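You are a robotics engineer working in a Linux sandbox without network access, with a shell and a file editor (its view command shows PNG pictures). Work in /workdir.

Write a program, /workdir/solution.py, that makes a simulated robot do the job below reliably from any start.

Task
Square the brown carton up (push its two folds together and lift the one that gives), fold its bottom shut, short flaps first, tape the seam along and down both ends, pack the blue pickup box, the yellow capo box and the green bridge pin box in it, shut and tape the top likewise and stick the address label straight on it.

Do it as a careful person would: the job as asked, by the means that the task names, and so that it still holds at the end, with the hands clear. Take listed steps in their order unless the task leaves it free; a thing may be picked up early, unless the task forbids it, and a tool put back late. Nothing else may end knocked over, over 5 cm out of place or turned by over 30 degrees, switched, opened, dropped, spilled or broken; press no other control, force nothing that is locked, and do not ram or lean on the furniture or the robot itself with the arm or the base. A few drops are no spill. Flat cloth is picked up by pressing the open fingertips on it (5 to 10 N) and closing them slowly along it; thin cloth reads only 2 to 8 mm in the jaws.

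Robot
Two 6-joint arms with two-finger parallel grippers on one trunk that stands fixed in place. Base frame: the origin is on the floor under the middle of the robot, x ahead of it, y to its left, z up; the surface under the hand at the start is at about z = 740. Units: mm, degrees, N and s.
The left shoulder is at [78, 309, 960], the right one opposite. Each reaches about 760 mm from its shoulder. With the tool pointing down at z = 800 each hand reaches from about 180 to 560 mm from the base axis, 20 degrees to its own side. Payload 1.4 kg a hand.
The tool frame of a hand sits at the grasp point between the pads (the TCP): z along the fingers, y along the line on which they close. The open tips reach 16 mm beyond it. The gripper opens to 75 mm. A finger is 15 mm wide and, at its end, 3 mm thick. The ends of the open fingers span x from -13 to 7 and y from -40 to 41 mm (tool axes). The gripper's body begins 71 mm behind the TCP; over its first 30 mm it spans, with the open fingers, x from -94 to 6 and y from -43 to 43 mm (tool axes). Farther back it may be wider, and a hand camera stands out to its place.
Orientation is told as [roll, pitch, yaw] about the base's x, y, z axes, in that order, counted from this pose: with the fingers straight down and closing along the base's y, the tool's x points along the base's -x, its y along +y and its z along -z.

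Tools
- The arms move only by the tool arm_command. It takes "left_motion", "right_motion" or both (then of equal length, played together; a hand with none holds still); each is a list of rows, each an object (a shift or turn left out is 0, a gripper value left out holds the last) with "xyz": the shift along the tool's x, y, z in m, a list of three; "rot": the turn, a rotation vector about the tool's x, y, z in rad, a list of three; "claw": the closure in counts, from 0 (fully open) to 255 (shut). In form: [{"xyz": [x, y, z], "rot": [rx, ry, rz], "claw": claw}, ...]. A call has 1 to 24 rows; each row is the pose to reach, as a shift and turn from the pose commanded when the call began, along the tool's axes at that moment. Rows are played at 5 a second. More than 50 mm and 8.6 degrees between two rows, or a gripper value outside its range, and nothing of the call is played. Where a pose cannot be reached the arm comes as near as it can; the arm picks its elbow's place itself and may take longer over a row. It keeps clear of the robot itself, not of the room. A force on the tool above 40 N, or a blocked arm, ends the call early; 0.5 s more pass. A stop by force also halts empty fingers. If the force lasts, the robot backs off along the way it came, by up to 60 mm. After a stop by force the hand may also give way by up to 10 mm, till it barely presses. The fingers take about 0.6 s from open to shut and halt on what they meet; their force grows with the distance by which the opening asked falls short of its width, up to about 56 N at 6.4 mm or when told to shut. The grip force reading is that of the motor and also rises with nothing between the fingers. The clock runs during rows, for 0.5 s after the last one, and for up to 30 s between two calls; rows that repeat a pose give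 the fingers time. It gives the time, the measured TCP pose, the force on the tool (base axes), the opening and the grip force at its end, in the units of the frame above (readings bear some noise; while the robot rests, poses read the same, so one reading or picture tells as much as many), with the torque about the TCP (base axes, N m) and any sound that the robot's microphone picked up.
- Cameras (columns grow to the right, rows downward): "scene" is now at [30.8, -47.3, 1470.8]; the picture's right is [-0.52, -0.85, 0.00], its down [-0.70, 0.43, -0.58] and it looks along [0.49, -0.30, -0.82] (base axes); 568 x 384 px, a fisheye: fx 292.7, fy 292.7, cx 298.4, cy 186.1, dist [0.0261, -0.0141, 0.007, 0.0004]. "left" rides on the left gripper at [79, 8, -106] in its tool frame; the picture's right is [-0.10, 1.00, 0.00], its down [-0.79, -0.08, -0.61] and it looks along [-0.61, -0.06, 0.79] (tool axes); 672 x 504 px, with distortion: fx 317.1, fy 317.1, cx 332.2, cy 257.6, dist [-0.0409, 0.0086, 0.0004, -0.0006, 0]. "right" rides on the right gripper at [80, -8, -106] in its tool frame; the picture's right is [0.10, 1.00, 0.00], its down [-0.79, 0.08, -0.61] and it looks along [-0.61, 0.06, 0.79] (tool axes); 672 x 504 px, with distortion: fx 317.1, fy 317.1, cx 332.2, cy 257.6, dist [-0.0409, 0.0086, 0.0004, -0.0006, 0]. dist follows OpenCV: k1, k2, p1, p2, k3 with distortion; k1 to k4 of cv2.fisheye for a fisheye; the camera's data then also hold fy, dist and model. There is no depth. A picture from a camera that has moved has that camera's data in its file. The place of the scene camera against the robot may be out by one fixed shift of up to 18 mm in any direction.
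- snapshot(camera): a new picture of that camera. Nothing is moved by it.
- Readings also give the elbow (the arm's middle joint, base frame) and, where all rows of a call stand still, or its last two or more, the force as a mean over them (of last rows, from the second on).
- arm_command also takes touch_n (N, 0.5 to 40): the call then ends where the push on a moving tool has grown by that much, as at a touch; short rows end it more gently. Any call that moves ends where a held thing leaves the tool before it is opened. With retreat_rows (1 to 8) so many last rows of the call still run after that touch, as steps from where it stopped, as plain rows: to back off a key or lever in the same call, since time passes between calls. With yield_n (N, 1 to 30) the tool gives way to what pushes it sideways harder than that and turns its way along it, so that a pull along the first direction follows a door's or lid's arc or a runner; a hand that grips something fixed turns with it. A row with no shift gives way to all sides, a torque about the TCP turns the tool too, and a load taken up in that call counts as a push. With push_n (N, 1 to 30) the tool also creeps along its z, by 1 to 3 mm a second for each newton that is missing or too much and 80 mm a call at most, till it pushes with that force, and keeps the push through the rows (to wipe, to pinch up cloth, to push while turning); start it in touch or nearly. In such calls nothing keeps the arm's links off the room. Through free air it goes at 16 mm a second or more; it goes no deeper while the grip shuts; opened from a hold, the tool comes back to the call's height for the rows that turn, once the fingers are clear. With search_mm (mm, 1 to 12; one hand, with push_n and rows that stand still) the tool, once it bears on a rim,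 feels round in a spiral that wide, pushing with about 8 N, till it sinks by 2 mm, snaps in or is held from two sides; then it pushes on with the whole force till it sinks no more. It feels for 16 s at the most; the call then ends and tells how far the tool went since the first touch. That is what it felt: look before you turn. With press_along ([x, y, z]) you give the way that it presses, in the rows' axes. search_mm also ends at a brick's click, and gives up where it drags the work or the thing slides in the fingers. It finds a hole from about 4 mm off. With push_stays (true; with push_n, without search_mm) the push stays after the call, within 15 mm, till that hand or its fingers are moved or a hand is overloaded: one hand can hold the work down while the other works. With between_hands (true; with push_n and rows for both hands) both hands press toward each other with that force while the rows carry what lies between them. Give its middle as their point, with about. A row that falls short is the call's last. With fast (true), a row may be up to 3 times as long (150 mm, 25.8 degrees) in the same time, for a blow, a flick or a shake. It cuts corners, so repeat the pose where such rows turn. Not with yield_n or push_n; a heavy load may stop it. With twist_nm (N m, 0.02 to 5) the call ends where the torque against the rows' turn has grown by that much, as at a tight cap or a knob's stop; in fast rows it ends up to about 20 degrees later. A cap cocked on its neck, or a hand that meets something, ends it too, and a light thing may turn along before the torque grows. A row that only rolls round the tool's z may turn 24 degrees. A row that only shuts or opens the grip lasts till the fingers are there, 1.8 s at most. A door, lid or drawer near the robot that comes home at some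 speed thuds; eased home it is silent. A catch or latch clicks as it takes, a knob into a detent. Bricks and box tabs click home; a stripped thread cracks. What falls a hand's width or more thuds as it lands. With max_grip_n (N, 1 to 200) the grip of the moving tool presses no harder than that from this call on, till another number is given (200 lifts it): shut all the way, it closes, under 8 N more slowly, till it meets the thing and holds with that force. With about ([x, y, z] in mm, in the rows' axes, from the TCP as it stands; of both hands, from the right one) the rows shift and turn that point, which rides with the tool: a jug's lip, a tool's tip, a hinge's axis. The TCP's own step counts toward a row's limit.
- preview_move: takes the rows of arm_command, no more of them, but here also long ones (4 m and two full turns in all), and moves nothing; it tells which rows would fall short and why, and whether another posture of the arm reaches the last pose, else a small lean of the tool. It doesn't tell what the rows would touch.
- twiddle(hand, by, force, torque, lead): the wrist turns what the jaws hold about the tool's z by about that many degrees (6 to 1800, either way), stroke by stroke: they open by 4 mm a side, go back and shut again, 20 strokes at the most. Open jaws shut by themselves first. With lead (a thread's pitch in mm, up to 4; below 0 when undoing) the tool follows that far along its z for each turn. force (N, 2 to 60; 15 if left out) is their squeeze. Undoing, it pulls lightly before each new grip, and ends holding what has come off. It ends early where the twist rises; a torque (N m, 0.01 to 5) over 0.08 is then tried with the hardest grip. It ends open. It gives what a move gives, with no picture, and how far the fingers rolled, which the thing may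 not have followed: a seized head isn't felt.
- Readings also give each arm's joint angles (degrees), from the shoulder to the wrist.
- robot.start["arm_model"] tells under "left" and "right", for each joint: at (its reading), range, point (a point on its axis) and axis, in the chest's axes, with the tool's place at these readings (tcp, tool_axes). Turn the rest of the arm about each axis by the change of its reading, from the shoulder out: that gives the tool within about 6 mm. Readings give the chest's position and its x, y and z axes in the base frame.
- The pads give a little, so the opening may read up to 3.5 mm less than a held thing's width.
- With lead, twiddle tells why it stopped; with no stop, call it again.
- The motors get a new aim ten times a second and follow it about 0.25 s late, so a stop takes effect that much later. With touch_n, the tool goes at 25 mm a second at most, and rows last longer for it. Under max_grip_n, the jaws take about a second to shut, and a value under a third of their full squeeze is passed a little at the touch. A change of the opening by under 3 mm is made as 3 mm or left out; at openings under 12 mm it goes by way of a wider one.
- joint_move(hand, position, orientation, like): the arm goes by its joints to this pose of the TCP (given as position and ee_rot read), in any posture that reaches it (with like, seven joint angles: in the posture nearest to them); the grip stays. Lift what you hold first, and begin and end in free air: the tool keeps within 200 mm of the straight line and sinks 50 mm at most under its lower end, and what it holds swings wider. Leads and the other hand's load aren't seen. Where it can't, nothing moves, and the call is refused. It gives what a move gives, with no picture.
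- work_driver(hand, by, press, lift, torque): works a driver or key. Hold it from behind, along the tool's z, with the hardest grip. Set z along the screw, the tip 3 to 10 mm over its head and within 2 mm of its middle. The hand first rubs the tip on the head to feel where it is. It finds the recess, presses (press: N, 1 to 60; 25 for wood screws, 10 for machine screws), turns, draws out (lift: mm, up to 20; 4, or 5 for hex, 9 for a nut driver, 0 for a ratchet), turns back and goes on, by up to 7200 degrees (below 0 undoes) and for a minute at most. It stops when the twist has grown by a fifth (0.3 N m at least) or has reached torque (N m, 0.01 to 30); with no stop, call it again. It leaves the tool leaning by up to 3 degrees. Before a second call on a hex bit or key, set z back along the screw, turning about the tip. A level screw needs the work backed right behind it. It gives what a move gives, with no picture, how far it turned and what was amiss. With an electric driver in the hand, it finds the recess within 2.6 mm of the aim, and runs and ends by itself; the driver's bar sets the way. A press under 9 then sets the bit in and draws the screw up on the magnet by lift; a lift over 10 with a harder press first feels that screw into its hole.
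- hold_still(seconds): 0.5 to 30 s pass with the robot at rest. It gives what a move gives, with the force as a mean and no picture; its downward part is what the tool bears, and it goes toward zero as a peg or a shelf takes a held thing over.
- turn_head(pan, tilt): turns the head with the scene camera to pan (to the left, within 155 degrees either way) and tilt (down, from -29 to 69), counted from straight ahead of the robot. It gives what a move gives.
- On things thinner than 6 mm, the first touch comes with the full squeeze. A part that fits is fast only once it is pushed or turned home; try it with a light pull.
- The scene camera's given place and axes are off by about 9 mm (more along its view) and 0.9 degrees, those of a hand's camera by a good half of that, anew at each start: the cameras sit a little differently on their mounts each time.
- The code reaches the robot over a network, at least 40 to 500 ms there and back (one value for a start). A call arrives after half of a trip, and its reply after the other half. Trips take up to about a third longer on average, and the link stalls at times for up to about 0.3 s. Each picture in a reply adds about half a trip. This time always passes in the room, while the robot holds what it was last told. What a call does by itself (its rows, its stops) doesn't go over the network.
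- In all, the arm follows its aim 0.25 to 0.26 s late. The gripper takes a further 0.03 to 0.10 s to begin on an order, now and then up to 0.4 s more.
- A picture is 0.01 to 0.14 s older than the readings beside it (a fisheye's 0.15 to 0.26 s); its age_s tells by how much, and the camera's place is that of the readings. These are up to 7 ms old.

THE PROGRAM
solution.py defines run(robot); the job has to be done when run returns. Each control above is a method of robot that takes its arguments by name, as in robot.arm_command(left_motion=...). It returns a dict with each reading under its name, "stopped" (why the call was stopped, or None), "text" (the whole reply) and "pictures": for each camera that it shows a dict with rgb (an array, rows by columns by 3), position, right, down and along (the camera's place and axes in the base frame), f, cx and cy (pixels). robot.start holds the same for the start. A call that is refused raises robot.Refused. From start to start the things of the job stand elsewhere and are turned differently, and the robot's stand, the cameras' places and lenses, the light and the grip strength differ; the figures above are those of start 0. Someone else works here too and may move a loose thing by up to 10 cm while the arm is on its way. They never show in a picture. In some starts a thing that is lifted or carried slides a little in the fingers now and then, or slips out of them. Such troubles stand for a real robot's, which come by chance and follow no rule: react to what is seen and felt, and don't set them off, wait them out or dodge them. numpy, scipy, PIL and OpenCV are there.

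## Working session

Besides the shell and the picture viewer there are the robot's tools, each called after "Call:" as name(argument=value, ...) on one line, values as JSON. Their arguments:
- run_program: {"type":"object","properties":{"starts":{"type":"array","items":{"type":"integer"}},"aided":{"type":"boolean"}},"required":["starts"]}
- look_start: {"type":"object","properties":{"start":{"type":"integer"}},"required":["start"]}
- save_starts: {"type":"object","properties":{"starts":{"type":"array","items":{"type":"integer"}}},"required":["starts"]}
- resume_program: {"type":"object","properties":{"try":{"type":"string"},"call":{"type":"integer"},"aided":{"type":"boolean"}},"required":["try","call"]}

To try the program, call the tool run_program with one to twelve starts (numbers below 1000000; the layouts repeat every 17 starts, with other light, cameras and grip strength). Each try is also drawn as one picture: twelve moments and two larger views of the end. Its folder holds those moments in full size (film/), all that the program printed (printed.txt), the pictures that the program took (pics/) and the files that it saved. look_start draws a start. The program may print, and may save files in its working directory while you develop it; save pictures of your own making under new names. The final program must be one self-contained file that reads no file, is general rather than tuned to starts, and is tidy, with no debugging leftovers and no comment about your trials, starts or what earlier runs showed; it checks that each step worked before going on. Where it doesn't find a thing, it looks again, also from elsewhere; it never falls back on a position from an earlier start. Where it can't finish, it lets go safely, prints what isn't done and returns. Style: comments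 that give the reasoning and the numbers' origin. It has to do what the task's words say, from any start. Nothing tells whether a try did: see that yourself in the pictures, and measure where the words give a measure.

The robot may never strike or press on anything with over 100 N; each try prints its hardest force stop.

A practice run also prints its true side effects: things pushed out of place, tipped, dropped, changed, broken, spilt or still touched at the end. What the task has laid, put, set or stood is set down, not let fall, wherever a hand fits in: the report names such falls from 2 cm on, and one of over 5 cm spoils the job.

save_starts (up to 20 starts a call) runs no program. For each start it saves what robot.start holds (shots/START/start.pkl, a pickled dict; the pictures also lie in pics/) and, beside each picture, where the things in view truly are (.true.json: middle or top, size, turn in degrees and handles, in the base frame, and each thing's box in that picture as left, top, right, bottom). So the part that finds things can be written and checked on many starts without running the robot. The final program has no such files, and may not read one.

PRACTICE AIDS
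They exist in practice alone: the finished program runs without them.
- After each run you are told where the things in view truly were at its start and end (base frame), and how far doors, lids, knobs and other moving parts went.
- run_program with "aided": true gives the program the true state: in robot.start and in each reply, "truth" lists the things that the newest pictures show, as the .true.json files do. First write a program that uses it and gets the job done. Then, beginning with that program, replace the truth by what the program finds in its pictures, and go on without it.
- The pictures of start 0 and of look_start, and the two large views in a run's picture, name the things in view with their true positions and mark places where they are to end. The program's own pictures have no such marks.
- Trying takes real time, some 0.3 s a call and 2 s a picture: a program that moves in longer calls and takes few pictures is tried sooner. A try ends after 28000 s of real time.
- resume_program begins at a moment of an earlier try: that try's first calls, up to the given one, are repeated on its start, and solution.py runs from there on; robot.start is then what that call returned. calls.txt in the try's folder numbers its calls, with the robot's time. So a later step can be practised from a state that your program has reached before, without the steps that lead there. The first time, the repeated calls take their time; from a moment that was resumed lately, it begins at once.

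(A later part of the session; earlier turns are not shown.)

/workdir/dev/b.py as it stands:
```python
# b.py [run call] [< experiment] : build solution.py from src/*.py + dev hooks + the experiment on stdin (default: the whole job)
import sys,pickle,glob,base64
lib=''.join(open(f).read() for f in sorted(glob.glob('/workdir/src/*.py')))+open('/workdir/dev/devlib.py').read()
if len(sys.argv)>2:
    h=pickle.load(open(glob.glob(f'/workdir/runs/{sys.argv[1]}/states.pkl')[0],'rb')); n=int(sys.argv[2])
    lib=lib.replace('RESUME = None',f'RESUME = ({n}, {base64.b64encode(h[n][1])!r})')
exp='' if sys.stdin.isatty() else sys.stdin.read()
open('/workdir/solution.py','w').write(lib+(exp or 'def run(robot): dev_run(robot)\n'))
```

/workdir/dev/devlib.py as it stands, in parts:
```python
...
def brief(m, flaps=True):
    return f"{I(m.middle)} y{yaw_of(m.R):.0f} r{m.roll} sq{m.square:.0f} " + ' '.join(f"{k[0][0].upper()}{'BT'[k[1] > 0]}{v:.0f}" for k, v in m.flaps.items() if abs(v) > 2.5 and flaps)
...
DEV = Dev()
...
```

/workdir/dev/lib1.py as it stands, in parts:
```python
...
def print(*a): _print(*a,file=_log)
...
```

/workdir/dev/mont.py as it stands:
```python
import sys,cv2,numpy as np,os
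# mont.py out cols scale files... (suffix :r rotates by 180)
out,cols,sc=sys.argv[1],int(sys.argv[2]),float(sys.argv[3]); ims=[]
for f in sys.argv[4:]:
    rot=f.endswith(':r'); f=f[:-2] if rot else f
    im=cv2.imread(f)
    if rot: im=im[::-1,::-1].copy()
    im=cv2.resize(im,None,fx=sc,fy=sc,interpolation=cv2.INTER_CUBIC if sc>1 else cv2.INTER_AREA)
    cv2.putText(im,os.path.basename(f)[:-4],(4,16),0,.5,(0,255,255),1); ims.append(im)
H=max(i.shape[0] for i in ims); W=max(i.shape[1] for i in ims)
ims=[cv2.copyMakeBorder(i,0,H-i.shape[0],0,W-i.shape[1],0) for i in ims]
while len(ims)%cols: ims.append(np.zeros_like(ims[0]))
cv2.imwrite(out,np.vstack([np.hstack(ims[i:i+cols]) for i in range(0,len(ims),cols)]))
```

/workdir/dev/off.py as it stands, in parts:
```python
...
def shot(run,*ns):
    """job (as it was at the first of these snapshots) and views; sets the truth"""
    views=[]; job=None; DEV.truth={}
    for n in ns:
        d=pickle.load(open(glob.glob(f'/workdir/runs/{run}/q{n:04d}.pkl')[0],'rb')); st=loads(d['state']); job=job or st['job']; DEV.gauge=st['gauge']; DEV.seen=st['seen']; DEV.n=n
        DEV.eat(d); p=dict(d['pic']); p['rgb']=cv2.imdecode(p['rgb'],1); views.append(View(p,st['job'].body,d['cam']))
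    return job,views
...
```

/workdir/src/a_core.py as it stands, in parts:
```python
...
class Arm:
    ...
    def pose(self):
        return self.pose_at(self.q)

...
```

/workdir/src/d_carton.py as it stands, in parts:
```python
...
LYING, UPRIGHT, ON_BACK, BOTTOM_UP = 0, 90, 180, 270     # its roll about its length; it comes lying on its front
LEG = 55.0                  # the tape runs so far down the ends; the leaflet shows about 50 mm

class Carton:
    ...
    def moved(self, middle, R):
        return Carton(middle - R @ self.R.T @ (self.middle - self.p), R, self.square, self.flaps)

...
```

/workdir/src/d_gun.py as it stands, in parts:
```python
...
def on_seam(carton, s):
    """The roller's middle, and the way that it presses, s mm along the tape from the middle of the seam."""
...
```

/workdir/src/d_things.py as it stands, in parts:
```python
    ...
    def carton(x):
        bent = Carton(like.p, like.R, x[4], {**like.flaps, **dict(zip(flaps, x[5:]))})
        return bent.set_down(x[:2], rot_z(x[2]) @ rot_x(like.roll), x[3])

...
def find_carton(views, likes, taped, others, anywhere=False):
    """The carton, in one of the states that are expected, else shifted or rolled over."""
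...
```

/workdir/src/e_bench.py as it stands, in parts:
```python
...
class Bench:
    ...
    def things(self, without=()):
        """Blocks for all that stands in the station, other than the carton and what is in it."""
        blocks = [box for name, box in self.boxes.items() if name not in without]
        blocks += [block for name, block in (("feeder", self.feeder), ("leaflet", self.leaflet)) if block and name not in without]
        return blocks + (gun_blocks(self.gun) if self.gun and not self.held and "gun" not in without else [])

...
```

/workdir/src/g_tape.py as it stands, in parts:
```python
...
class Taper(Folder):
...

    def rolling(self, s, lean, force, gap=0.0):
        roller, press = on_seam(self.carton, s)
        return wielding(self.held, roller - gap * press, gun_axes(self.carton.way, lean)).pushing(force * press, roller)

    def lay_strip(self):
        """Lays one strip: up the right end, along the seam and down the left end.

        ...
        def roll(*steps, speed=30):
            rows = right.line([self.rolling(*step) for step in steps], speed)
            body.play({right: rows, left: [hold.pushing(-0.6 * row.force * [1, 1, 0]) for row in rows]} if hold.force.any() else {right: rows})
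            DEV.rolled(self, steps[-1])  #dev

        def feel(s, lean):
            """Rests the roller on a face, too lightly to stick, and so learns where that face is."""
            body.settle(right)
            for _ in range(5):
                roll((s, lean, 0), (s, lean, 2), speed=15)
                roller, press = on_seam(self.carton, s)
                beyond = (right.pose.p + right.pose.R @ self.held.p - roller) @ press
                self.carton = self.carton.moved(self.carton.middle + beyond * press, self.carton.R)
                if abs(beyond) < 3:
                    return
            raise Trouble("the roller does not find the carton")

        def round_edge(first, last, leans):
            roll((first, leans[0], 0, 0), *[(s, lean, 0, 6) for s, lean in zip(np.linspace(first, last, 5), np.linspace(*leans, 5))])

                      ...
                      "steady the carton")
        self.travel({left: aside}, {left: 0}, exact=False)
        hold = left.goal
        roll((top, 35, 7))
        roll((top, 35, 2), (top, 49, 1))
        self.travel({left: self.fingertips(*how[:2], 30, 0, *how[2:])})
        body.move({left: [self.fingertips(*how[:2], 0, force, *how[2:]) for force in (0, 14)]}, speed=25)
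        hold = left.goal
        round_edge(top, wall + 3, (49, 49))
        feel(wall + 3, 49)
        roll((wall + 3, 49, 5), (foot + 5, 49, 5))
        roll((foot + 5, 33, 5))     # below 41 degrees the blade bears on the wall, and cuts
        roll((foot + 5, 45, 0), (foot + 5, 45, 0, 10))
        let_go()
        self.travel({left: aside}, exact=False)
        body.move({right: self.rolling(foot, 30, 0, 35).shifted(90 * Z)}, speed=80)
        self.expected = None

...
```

```bash
cd /workdir; export OMP_NUM_THREADS=1 OPENBLAS_NUM_THREADS=1; grep -nE "^carton|watch|==|TROUBLE|tape|roll |STOP|TEXT" runs/092_start4/log.txt | sed -n '/tape the bottom/,/turn the bottom/p' | cut -c1-150; ls runs/092_start4/q03[89]*.pkl runs/092_start4/q040*.pkl | xargs -n1 basename | paste -s
```

```text
294:== 311 tape the bottom #1 (485 s)
307:      345 roll [-187 -5 2] err [1 -1 -1] w 21.8 L [-9 2 -6] 0
308:      346 roll [-144 -5 6] err [3 -4 -3] w 21.8 L [-9 1 -6] 2
309:      347 roll [-104 0 0 6] err [1 -1 -2] w 21.8 L [-9 3 -6] 2
310:      353 roll [-104 0 2] err [-4 1 2] w 21.8 L [-9 3 -6] 3
311:      354 roll [0 5 7] err [-8 -2 -1] w 21.8 L [-9 3 -6] 6
314:      358 roll [104 35 7] err [-9 -3 0] w 21.8 L [0 -2 0] 11
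315:      359 roll [104 49 1] err [0 -1 0] w 21.8 L [0 -2 -1] 11
317:      367 roll [147 49 0 6] err [0 0 9] w 21.8 L [-2 4 -8] 12
318:      373 roll [147 49 2] err [4 2 7] w 21.8 L [-2 4 -8] 12
319:      374 roll [147 49 2] err [1 2 6] w 21.8 L [-3 4 -9] 12
320:      375 roll [192 49 5] err [0 16 43] w 22.1 L [-3 4 -8] 12
321:376 TEXT ['heard: rip, snap']
322:      376 roll [192 33 5] err [-12 -16 -17] w 21.8 L [-3 4 -8] 14
323:      377 roll [192 45 0 10] err [6 -9 -28] w 21.8 L [-3 5 -8] 14
329:carton 0.25 [ 398.5 -210.6  866.2] 270
330:carton 0.22 [ 370.7 -212.   865.7] 270
331:carton 0.2 [ 388.8 -203.8  866.1] 270
332:carton 0.23 [ 447.3 -194.8  817. ] 0
333:carton 0.21 [ 426.7 -244.4  820.7] 0
334:carton 0.63 [ 419.2 -217.6  791.9] 90
335:carton 0.24 [ 428.6 -255.1  792.6] 90
336:carton 0.18 [ 458.4 -210.5  825.2] 180
337:carton 0.18 [ 432.9 -200.7  822.3] 180
343:   400 watch [419 -218 792] y-49 r90 sq92 FB90 RB90 BB90 BT62 LB90 LT-3 | err [1 -2 -74] [119 -135 0] sq4 TRUE LT9
345:      tape 6 0
346:      tape 42 42
347:      tape 6 0
348:tape [0.0, 1.0, 0.0] Counter({'rip': 13, 'snap': 1})
350:carton 0.62 [ 427.3 -211.9  791.7] 90
351:carton 0.61 [ 436.1 -222.   792.2] 90
352:carton 0.62 [ 436.5 -222.4  792.2] 90
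353:carton 0.21 [ 472.2 -216.7  818.5] 180
354:carton 0.19 [ 445.8 -221.6  818.8] 180
355:carton 0.19 [ 394.1 -214.6  864.7] 270
356:carton 0.22 [ 383.7 -213.9  865.9] 270
357:carton 0.17 [ 465.3 -212.9  820.6] 0
358:carton 0.21 [ 440.  -221.4  821.7] 0
364:   406 watch [437 -222 792] y-48 r90 sq93 FB90 FT-3 RB90 RT9 BB90 BT59 LB90 LT-11 | err [7 -11 -74] [121 -133 0] sq5 TRUE RT1 LT9
365:== 406 turn the bottom up #1 (616 s)
q0388.pkl	q0389.pkl	q0398.pkl	q0399.pkl	q0400.pkl	q0402.pkl	q0404.pkl	q0405.pkl	q0406.pkl
```

```bash
cd /workdir; export OMP_NUM_THREADS=1 OPENBLAS_NUM_THREADS=1; grep -E "roll |TEXT" runs/092_start14/log.txt runs/091_start2/log.txt | cut -d: -f2- | cut -c1-110; cat > tmp/t9.py <<'E'
from off import *
DEV.note=lambda *a:print(*a)
job,views=shot('092_start4',398,399,400)
print(brief(job.carton), job.expected, job.taped)
t=time.time(); c=find_carton(views,[job.carton],job.taped,job.things()); print(brief(c),time.time()-t)
E
dev/py tmp/t9.py
```

```text
      337 roll [-187 -5 2] err [0 0 0] w 21.9 L [-5 3 -5] 0
      338 roll [-144 -5 6] err [3 -1 -2] w 21.9 L [-4 2 -5] 2
      339 roll [-104 0 0 6] err [-2 1 2] w 21.9 L [-5 4 -6] 2
      342 roll [-104 0 2] err [0 1 1] w 21.9 L [-5 4 -6] 3
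      343 roll [0 5 7] err [-6 -2 -1] w 21.9 L [-5 4 -6] 6
      347 roll [104 35 7] err [-6 -4 -2] w 21.9 L [-1 3 0] 11
      348 roll [104 49 1] err [1 0 -1] w 21.9 L [-1 3 -1] 11
      356 roll [147 49 0 6] err [1 0 1] w 21.9 L [0 0 -9] 11
      362 roll [147 49 2] err [1 0 3] w 21.9 L [-1 1 -9] 11
      363 roll [192 49 5] err [-2 1 6] w 21.9 L [-1 1 -9] 13
364 TEXT ['heard: snap']
      364 roll [192 33 5] err [-1 5 9] w 21.9 L [-1 1 -9] 14
      365 roll [192 45 0 10] err [2 0 0] w 21.9 L [0 0 -8] 14
      768 roll [-187 -5 2] err [0 0 1] w 21.9 L [-5 3 -6] 14
769 TEXT ['heard: rip, snap, rip, rip']
      769 roll [-144 -5 6] err [3 1 -1] w 21.9 L [-4 2 -5] 18
      770 roll [-104 0 0 6] err [-2 2 2] w 21.9 L [-4 3 -6] 18
      774 roll [-104 0 2] err [-3 3 3] w 21.9 L [-4 3 -6] 19
      775 roll [-104 0 2] err [-2 1 1] w 21.9 L [-4 3 -6] 19
      776 roll [0 5 7] err [-8 -2 -1] w 21.9 L [-4 3 -6] 22
      780 roll [104 35 7] err [-7 -3 -2] w 21.9 L [-1 1 1] 27
      781 roll [104 49 1] err [1 0 -2] w 21.9 L [-1 1 1] 27
      789 roll [147 49 0 6] err [1 1 0] w 21.9 L [-3 2 -12] 27
      792 roll [147 49 2] err [3 2 0] w 21.9 L [-4 3 -12] 27
      793 roll [147 49 2] err [1 2 -2] w 21.9 L [-4 3 -12] 27
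794 TEXT ['heard: rip, rip, snap, rip']
      794 roll [192 49 5] err [-2 1 2] w 21.9 L [-3 4 -12] 31
795 TEXT ['heard: snap']
      795 roll [192 33 5] err [-1 3 6] w 21.9 L [-3 4 -12] 32
      796 roll [192 45 0 10] err [2 -1 -4] w 21.9 L [-4 2 -12] 32
      395 roll [-187 -5 2] err [0 0 1] w 21.8 L [-4 3 -3] 0
      396 roll [-144 -5 6] err [4 -1 -4] w 21.8 L [-4 2 -2] 2
      397 roll [-104 0 0 6] err [-1 -1 1] w 21.8 L [-5 3 -3] 2
      401 roll [-104 0 2] err [-1 0 0] w 21.8 L [-5 3 -3] 3
      402 roll [0 5 7] err [-8 -1 -1] w 21.8 L [-5 3 -3] 6
      406 roll [104 35 7] err [-6 -3 -1] w 21.8 L [-1 -1 0] 12
      407 roll [104 49 1] err [0 0 -1] w 21.8 L [-1 -1 0] 12
      414 roll [147 49 0 6] err [1 0 2] w 21.8 L [0 1 -4] 12
      420 roll [147 49 2] err [1 1 4] w 21.8 L [-1 1 -5] 12
      421 roll [192 49 5] err [-1 2 8] w 21.8 L [-1 1 -5] 14
422 TEXT ['heard: snap']
      422 roll [192 33 5] err [0 5 9] w 21.8 L [-1 1 -5] 15
      423 roll [192 45 0 10] err [2 0 -2] w 21.8 L [0 0 -5] 15
[386 -212 869] y-64 r270 sq88 FB90 RB90 RT3 BB90 BT-4 LB90 LT7 None set()
carton 0.25 [ 398.5 -210.6  866.2] 270
carton 0.78 [ 420.1 -217.9  866. ] 270
carton 0.76 [ 420.  -216.9  866. ] 270
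carton 0.78 [ 419.8 -216.8  866.1] 270
[420 -218 866] y-48 r270 sq87 FB81 RB87 RT3 BB90 BT-4 LB91 LT7 6.281728029251099
```

```bash
cd /workdir; export OMP_NUM_THREADS=1 OPENBLAS_NUM_THREADS=1; cat tmp/t4.py | head -30; grep -nE "^==|watch|^tape" runs/092_start14/log.txt | sed -n '/tape the top/,$p' | cut -c1-140; ls runs/092_start14/v08[0-9]*.jpg | xargs -n1 basename | paste -s
```

```text
from off import *
# unrolled strip from given pictures: t4.py run n...
run=sys.argv[1]; job,views=shot(run,*map(int,sys.argv[2:]))
c=job.shut(); c,s=fit_carton(views,c,{-1,c.upper_end},job.things(),6)
edge=LONG/2+CARD+np.pi/2*ROLLER
S=np.r_[np.arange(-edge-95,-edge,.5),np.arange(-113,113,.5),np.arange(edge,edge+95,.5)]
line=np.array([r+(ROLLER-.5)*p for r,p in (on_seam(c,s) for s in S)]); pts=line[None]+np.arange(-45,45,.5)[:,None,None]*np.cross(c.way,Z)
cv2.imwrite('tmp/m.png',np.vstack([np.clip(sample(v.rgb,v.pixels(pts))*1.4,0,255).astype(np.uint8)[...,::-1]*v.sees(pts,c.blocks())[...,None].astype(np.uint8) for v in views]))
611:== 732 tape the top #1 (864 s)
652:   819 watch [420 -210 792] y-57 r90 sq88 FB90 FT87 RB90 RT92 BB90 BT75 LB90 LT86 | err [0 2 0] [0 0 0] sq0 TRUE BT90 LT92
657:tape [1.0, 1.0, 1.0] Counter({'rip': 28, 'snap': 4})
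662:   825 watch [421 -211 793] y-57 r90 sq87 FB90 FT90 RB90 RT90 BB90 BT90 LB90 LT90 | err [0 0 0] [0 0 0] sq0 
663:== 825 stick the label on #1 (969 s)
678:   883 watch [422 -213 792] y-57 r90 sq88 FB90 FT90 RB90 RT90 BB90 BT90 LB90 LT90 | err [1 0 0] [0 0 0] sq0 
680:== 883 put the gun back #1 (1021 s)
689:   904 watch [421 -212 793] y-57 r90 sq88 FB90 FT90 RB90 RT90 BB90 BT90 LB90 LT90 | err [1 1 1] [0 0 0] sq0 
v0807s.jpg	v0808r.jpg	v0817s.jpg	v0818l.jpg	v0819r.jpg	v0821r.jpg	v0823s.jpg	v0824l.jpg	v0825r.jpg	v0831s.jpg	v0832l.jpg	v0848s.jpg	v0849l.jpg	v0851s.jpg	v0852l.jpg	v0853r.jpg	v0881s.jpg	v0882l.jpg	v0883r.jpg	v0885s.jpg	v0886r.jpg
```

```bash
cd /workdir; export OMP_NUM_THREADS=1 OPENBLAS_NUM_THREADS=1; dev/py tmp/t4.py 092_start14 817 818 819 821; python3 dev/mont.py tmp/m2.png 2 0.8 runs/092_start14/v0821r.jpg runs/092_start14/v0818l.jpg
```

```text
(no output)
```

View /workdir/tmp/m.png

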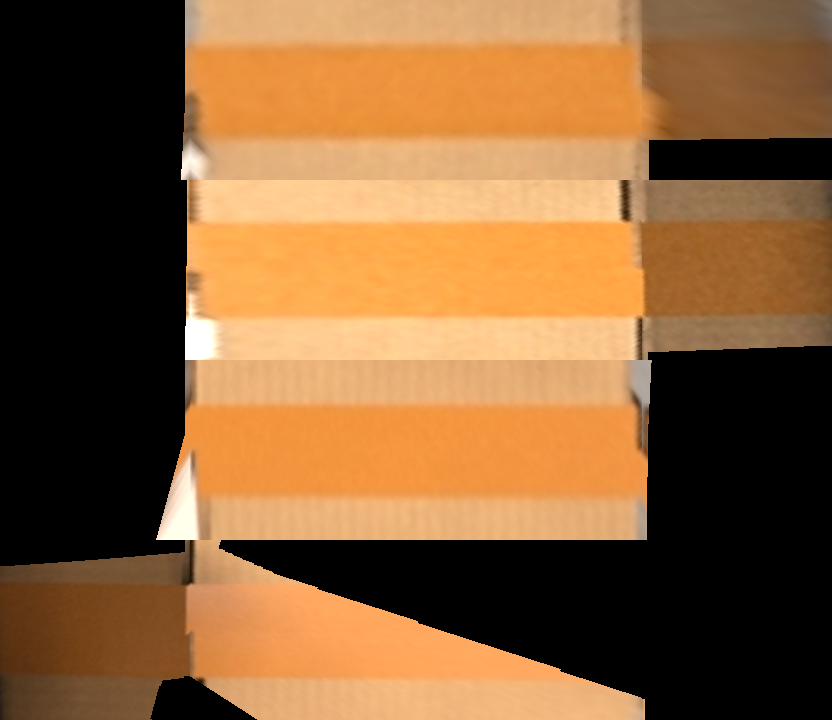

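View /workdir/tmp/m2.png

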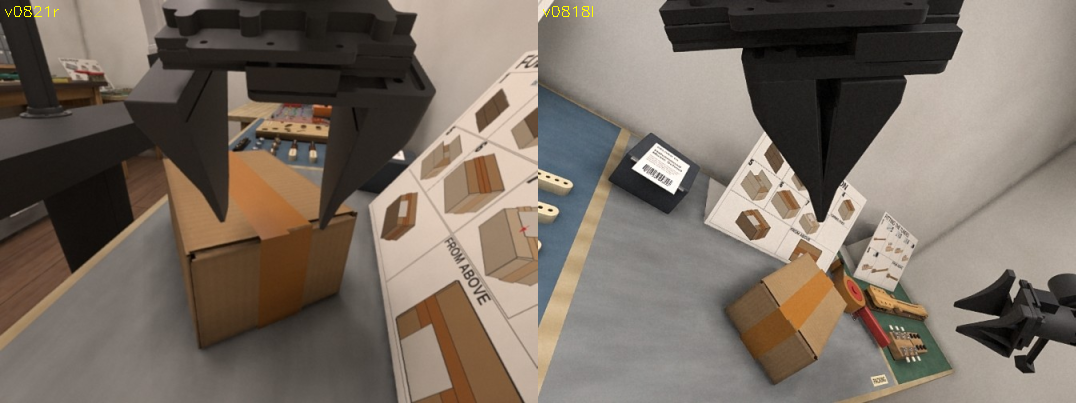

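```bash
cd /workdir; python3 - <<'E'
p='src/d_carton.py'; s=open(p).read()
s=s.replace("LEG = 55.0                  # the tape runs so far down the ends; the leaflet shows about 50 mm","LEG = 50.0                  # the tape runs so far down the ends, as on the leaflet; the two strips don't quite meet")
open(p,'w').write(s)
p='src/g_tape.py'; s=open(p).read()
s=s.replace('''        def feel(s, lean):
''','''        def beyond(s):
            """How far the roller is from where it should be."""
            return right.pose.p + right.pose.R @ self.held.p - on_seam(self.carton, s)[0]

        def feel(s, lean):
''').replace('''                roller, press = on_seam(self.carton, s)
                beyond = (right.pose.p + right.pose.R @ self.held.p - roller) @ press
                self.carton = self.carton.moved(self.carton.middle + beyond * press, self.carton.R)
                if abs(beyond) < 3:
''','''                press = on_seam(self.carton, s)[1]
                farther = beyond(s) @ press
                self.carton = self.carton.moved(self.carton.middle + farther * press, self.carton.R)
                if abs(farther) < 3:
''').replace('''        round_edge(top, wall + 3, (49, 49))
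''','''        round_edge(top, wall + 3, (49, 49))
        for _ in range(3):
            if beyond(wall + 3)[2] > 4.5:       # it rests on the edge: the carton has crept along with it
                self.carton = self.carton.moved(self.carton.middle + 6 * self.carton.way, self.carton.R)
                roll((wall - 6, 49, 0, 6), (wall + 3, 49, 0, 6))
''').replace("    def rolling(self, s, lean","    def rolling(self, s, lean")
open(p,'w').write(s)
E
cat src/h_pack.py
```

```text
# ------------------------------------------------------ packing and labelling

# Each box's place: how far behind the seam it is set down, and how high above the table. The hand gets
# into the carton only near its middle, and the short flaps need 6 cm at each end to be bent over. So
# the blue box is then shoved to the near wall, and the green one goes on the yellow one.
BERTHS = {"blue pickup box": (4, 7), "yellow capo box": (16, 7), "green bridge pin box": (16, 35)}


def taking(box, pitch, roll, flip, along=0):
    """The pose at which a hand holds a box across its width, by its upper 13 mm, so far toward the camera's side."""
    return tip_at(box.at(-along * cosd(flip), z=box.half[2] - 13), box.R @ rot_z(flip) @ rpy(roll, pitch, 0))


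def box_balls(box, tool):
    """Balls round a box, in the frame of the tool that holds it."""
    inner = np.array(list(itertools.product((-1, 0, 1), (-1, 1), (-1, 1)))) * (box.half - 8)
    return np.column_stack([(box.p + inner @ box.R.T - tool.p) @ tool.R, np.full(len(inner), 10)])


def shows_inside(views, carton, name):
    """Whether a box's colour shows on a patch of the carton's floor as large as half of its smallest side."""
    cells = np.stack(np.mgrid[-105:106:5, -25:-24, -70:71:5], -1).reshape(-1, 3) @ carton.R.T + carton.middle
    area = max(25 * (view.sees(cells, carton.blocks()) * sample(view.paint(name.split()[0]), view.pixels(cells))).sum() for view in views)
    DEV.note('inside', name, round(area))  #dev
    return area > np.prod(BOXES[name][1:]) / 2


class Packer(Taper):
    """The steps with the boxes and the label."""

    def pick(self, arm, name, how):
        def recheck(views):
            box = find_box(views, name, self.carton.blocks() + self.things([name]), self.boxes[name])
            if not box or np.linalg.norm(box.p - self.boxes[name].p) > 20 or abs(box.half - self.boxes[name].half).any():
                raise Trouble(f"the {name} is not where it was")
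            self.boxes[name] = box
            DEV.watched(self, name)  #dev

        self.approach(lambda: {arm: taking(self.boxes[name], *how).shifted(55 * Z)}, {arm: OPEN}, recheck)
        box = self.boxes[name]
        take = taking(box, *how)
        self.body.move({arm: take}, speed=60)
        self.seize(arm, name, 2 * box.half[1] - 6, 2 * box.half[1] + 4, max_grip_n=30)
        del self.boxes[name]
        arm.load, self.carried = box_balls(box, take), (name, box, take)
        self.body.move({arm: take.shifted(55 * Z)}, speed=80)

    def put(self, arm, pose, up):
        """Sets down the box in a hand that is at pose + up, and goes back there."""
        body, (name, box, take) = self.body, self.carried
        body.move({arm: pose.shifted(up * 14 / up[2])}, speed=70)
        DEV.note('above', arm.pose.p - arm.goal.p)  #dev
        if arm.pose.apart(arm.goal)[0] > 14:
            body.move({arm: pose.shifted(up)}, speed=70)
            raise Trouble(f"something is in the way of the {name}")
        body.settle(arm, within=2)
        body.move({arm: pose.shifted(-2 * Z)}, speed=25)
        DEV.note('down', arm.pose.p - arm.goal.p)  #dev
        turned, arm.load = pose.R @ take.R.T, None
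        self.boxes[name] = Block(pose.p + turned @ (box.p - take.p), rot_z(yaw_of(turned @ box.R)), 2 * box.half)
        body.grip({arm: 2 * box.half[1] + 7}, max_grip_n=200)
        body.move({arm: pose.shifted(up)}, speed=80)

    def relay(self, name):
        """Moves a box to where the right hand can take it from straight above."""
        box, spots = self.boxes[name], []
        around = self.around(without=[name])
        for x, y, yaw in itertools.product(range(250, 490, 30), range(-90, 151, 30), (0, 45, 90, 135)):
            spot = Block([x, y, box.p[2]], rot_z(yaw), 2 * box.half)
            if x > self.front + 55 and around.gaps(spot.p + np.linspace(-1, 1, 5)[:, None] * spot.R[:, 0] * spot.half[0])[1:].min() > 55:
                spots.append((np.hypot(x - 330, y) / 300, spot))
        spots = [(cost, spot) for cost, spot in sorted(spots, key=lambda s: s[0]) if max(
            ease(self.shape(self.right, OPEN), [(taking(spot, 8, 0, flip, 12).shifted(up * Z), around) for up in (0, 55)])
            for flip in (0, 180)) > 0.7][:24]
        options = []
        for arm in self.body.arms:
            shape = self.shape(arm, OPEN)
            for how in itertools.product(range(-60, 61, 10), (0, 12, -12, 24, -24), (0, 180)):
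                stations = [(taking(box, *how).shifted(up * Z), around) for up in (0, 55)]
                if ease(shape, stations, 0) > 0:
                    for (cost, spot), turned in itertools.product(spots, (0, 180)):
                        put = taking(spot, how[0], 0, how[2] + turned)
                        options.append((cost + abs(how[0]) / 100 + abs(how[1]) / 25, shape,
                                        [(put.shifted(up * Z), around) for up in (0, 55)] + stations, (arm, how, put)))
        arm, how, put = best_of(options, "fetch the " + name)
        DEV.note('dry', arm.name, how, put.p)  #dev
        self.pick(arm, name, how)
        self.travel({arm: put.shifted(55 * Z)})
        self.put(arm, put, 55 * Z)

    def contents(self):
        """The boxes in the carton."""
        carton = self.carton
        return {name: Block(carton.middle + carton.R @ box.p, carton.R @ box.R, 2 * box.half) for name, box in self.packed.items()}

    def behind_seam(self, box):
        """How far the middle of a box, and its farthest corner, lie behind the seam."""
        depths = (box.skin() - self.carton.middle) @ np.cross(self.carton.way, Z)
        return depths.mean(), depths.max()

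    def over_carton(self):
        """The right hand's pose for looking into the carton, with the camera toward its right end."""
        return tip_at(self.carton.middle + 150 * Z, leaning(np.cross(self.carton.way, Z), 3, -self.carton.way))

    def look_inside(self, name, near):
        """Finds a box in the carton, and counts it as packed if it is there."""
        self.travel({self.right: self.over_carton()}, {self.right: 0}, exact=False)
        views = self.glance(self.right)
        self.recheck_carton(views, False)
        carton, others = self.carton, [box for other, box in self.contents().items() if other != name]
        box = find_box(views, name, carton.blocks() + others, near, near.p[2] - near.half[2])
        self.packed.pop(name, None)
        if not box or (abs((box.p - carton.middle) @ carton.R) > [LONG / 2, TALL / 2, WIDE / 2]).any():
            box = near if shows_inside(views, carton, name) else None
        if box:
            self.packed[name] = Block((box.p - carton.middle) @ carton.R, carton.R.T @ box.R, 2 * box.half)
            self.boxes.pop(name, None)
        DEV.watched(self, name)  #dev

    def pack(self, name, choosy):
        """Sets a box down in the carton, lengthwise and midway between its ends; or first fetches it.

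        The hand is nearly as long and as wide as the carton. Leaning a little toward the robot, it keeps
        its wrist off the far flap.
        """
        arm, box, (lane, floor) = self.right, self.boxes.get(name), BERTHS[name]
        if not box or (abs((box.p - self.carton.middle) @ self.carton.R) < [LONG / 2, TALL, WIDE / 2]).all():
            # It has slipped from the hand, maybe into the carton.
            self.look_inside(name, box or Block(self.carton.middle - 30 * Z, axes(Z, self.carton.way), BOXES[name]))
            if name not in self.packed:
                raise Trouble(f"the {name} is not to be seen")
            return

        def berth(how, lean, sense, lane):
            """The hand's pose with the box in place, and the way up from there."""
            way, far, tilt = self.carton.way, np.cross(self.carton.way, Z), turn(-lean * self.carton.way)
            edge = self.carton.middle + (lane - box.half[1]) * far + (floor - FACE) * Z
            tilted = Block(edge + tilt @ (box.half[1] * far + box.half[2] * Z), tilt @ axes(Z, sense * way), 2 * box.half)
            return taking(tilted, *how), (TALL + FLAP + 25 - floor) * Z + (1.4 * lean - lane) * far

        shape, around, options = self.shape(arm, 2 * box.half[1] + 7), self.around(without=[name]), []
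        inside = Obstacles([*self.carton.blocks(), *self.contents().values()])
        for pitch, flip, lean, along, sense, aside in itertools.product((8, 0), (0, 180), (3, 7, 11), (0, 3, -3), (1, -1), (0, 4)):
            way = ((pitch, 0, flip, 2 * pitch - 4 + along), lean, sense, lane + aside)
            put, up = berth(*way)
            options.append((lean / 100 + abs(along) / 50 + aside / 50, shape, [(taking(box, *way[0]).shifted(h * Z), around) for h in (0, 55)] +
                            [(put.shifted(t * up), inside) for t in (0, 1, 0.3, 0.6)], way))
        try:
            way = best_of(options, "pack the " + name, -0.25 if choosy else -1.2)
        except Unreachable:
            return self.relay(name)
        self.pick(arm, name, way[0])
        self.approach(lambda: {arm: Pose.shifted(*berth(*way))}, None)
        self.put(arm, *berth(*way))
        self.look_inside(name, self.boxes[name])

    def shove(self, name):
        """Pushes a box in the carton against its near wall, and 4 mm on, for the arm's give."""
        body, arm, way = self.body, self.right, self.carton.way
        self.look_inside(name, self.contents()[name])
        if name not in self.packed:
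            return
        box, far = self.contents()[name], np.cross(way, Z)
        middle, back = self.behind_seam(box)
        behind, end = min(back + 17, 52), 2 * box.half[1] - WIDE / 2 + 4

        def tips(w, up):
            lean = np.interp(w, (-10, 47), (3, 15))     # so the hand's body keeps to the middle
            return tip_at(self.carton.middle + w * far + 4 * way + (box.p[2] + box.half[2] + up - self.carton.middle[2]) * Z, leaning(far, lean, -way))

        body.move({arm: [Pose(tips(0.45 * behind, 110).p, tips(0.45 * behind, 0).R), tips(behind, 15), tips(behind, -12)]}, speed=60)
        body.move({arm: [tips((behind + end) / 2, -12).pushing(-0.4 * far), tips(end, -12).pushing(-0.7 * far)]}, speed=40)
        body.settle(arm, within=3)
        body.move({arm: [tips(end + 8, 10), tips(0, 160)]}, speed=80)
        self.look_inside(name, Block(box.p + (box.half[1] - WIDE / 2 + 2 - middle) * far, box.R, 2 * box.half))

    # ---------------------------------------------------------------- the label

    def stick_label(self):
        """Pulls the label off its feeder by the free end, and lays it along the seam, where the right hand presses it on."""
        body, left, right = self.body, self.left, self.right
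        if not self.label:
            raise Trouble("the label is not to be seen")

        def pinch(spot, along, heading, dip, flip):
            """The left hand's pose on a label that runs along this way from the spot."""
            across = unit(np.cross(along, Z))
            R = np.column_stack([across, along, np.cross(across, along)]) @ rot_z(heading)
            return tip_at(spot, axes(cosd(dip) * R[:, 1] - sind(dip) * R[:, 2], flip * R[:, 0]))

        def grasp(depth, up, *how):
            return pinch(self.label.at(y=depth - self.label.half[1], z=up), self.label.R[:, 1], *how)

        def lay(s, up, tilt, *how):
            way = self.carton.way
            return pinch(self.carton.middle + s * way + (FACE + up) * Z, -cosd(tilt) * way - sind(tilt) * Z, *how)

        def dab(s, up, force, lean, heading, spin):
            way = self.carton.way
            spot = self.carton.middle + s * way + (FACE + up) * Z
            return touching(spot, -Z, leaning(rot_z(heading) @ way, lean, -way) @ rot_z(spin)).pushing(-force * Z, spot)

        def press(s):
            body.move({right: [Pose(right.goal.p + 14 * Z * right.goal.force.any(), right.goal.R), dab(s, 14, 0, *how)]}, speed=60)
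            body.move({right: [dab(s, 0, 0, *how), dab(s, 0, 6, *how)]}, speed=20)

        def recheck(views):
            label = find_label(views, self.carton.blocks(), self.label)
            if not label or np.linalg.norm(label.p - self.label.p) > 20:
                raise Trouble("the label is not where it was")
            self.label = label
            DEV.watched(self, 'label')  #dev

        shape, around, options = self.shape(left, 26), self.around(), []
        for hold in itertools.product((0, 12, -12, 24, -24, 36, -36), (12, 20, 28), (1, -1)):
            options.append((abs(hold[0]) / 60 + hold[1] / 50, shape, [(grasp(*step, *hold), around) for step in ((14, 0), (-30, 0), (-75, 30))] +
                            [(lay(43, up, tilt, *hold), Obstacles([])) for up, tilt in ((10, 15), (110, -2))], hold))
        hold = best_of(options, "take the label")
        shape, around = self.shape(right, 0), self.around(other=(self.shape(left, 26), lay(43, 12, 15, *hold), lay(43, 110, -2, *hold)))
        how = best_of([(abs(how[0] - 25) / 100 + abs(how[1]) / 200, shape,
                        [(dab(*step, *how), around) for step in ((-120, 70, 0), (-40, 0, 6), (0, 0, 6))], how)
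                       for how in itertools.product((15, 25, 35, 45), range(-90, 31, 30), range(-180, 180, 45))], "press the label on")
        self.travel({right: dab(-120, 70, 0, *how)}, {right: 0})
        self.approach(lambda: {left: grasp(-30, 0, *hold)}, {left: 26}, recheck)
        body.move({left: grasp(14, 0, *hold)}, speed=40)
        body.settle(left)
        body.grip({left: 0})
        body.move({left: [grasp(depth, up, *hold) for depth, up in ((0, 4), (-30, 12), (-75, 30))]}, speed=30)
        # The label droops by 28 degrees; the hand dips with it as it sinks, so that the free end touches first.
        left.load = np.array([[0, 0, TIP + 50, 30], [0, 0, TIP + 90, 45.0]])
        self.approach(lambda: {left: lay(43, 110, -2, *hold)}, None, lambda views: self.recheck_carton(views, False))
        self.label = left.load = None
        DEV.in_hand(self, 'label')  #dev
        for up, tilt in ((70, 3), (45, 8), (25, 12), (13, 15)):
            body.move({left: lay(43, up, tilt, *hold)}, speed=25)
            body.settle(left)
        body.move({right: dab(-40, 40, 0, *how)}, speed=60)
        press(-40)
        press(-12)
        body.grip({left: 12})
        body.move({left: [lay(80, 16, 15, *hold), lay(130, 60, 15, *hold)]}, speed=25)
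        self.travel({left: lookout(left)}, exact=False)
        for s in (10, 30, 48):
            press(s)
        body.move({right: [Pose(right.goal.p, right.goal.R), dab(30, 70, 0, *how)]}, speed=60)
        self.labelled = True
```

```bash
cd /workdir; export OMP_NUM_THREADS=1 OPENBLAS_NUM_THREADS=1; cp -r src bak/src_095; timeout 250 dev/py tmp/dry.py 8 2>&1 | tail -3; python3 dev/b.py < /dev/null
```

```text
8 None 37 3750
```

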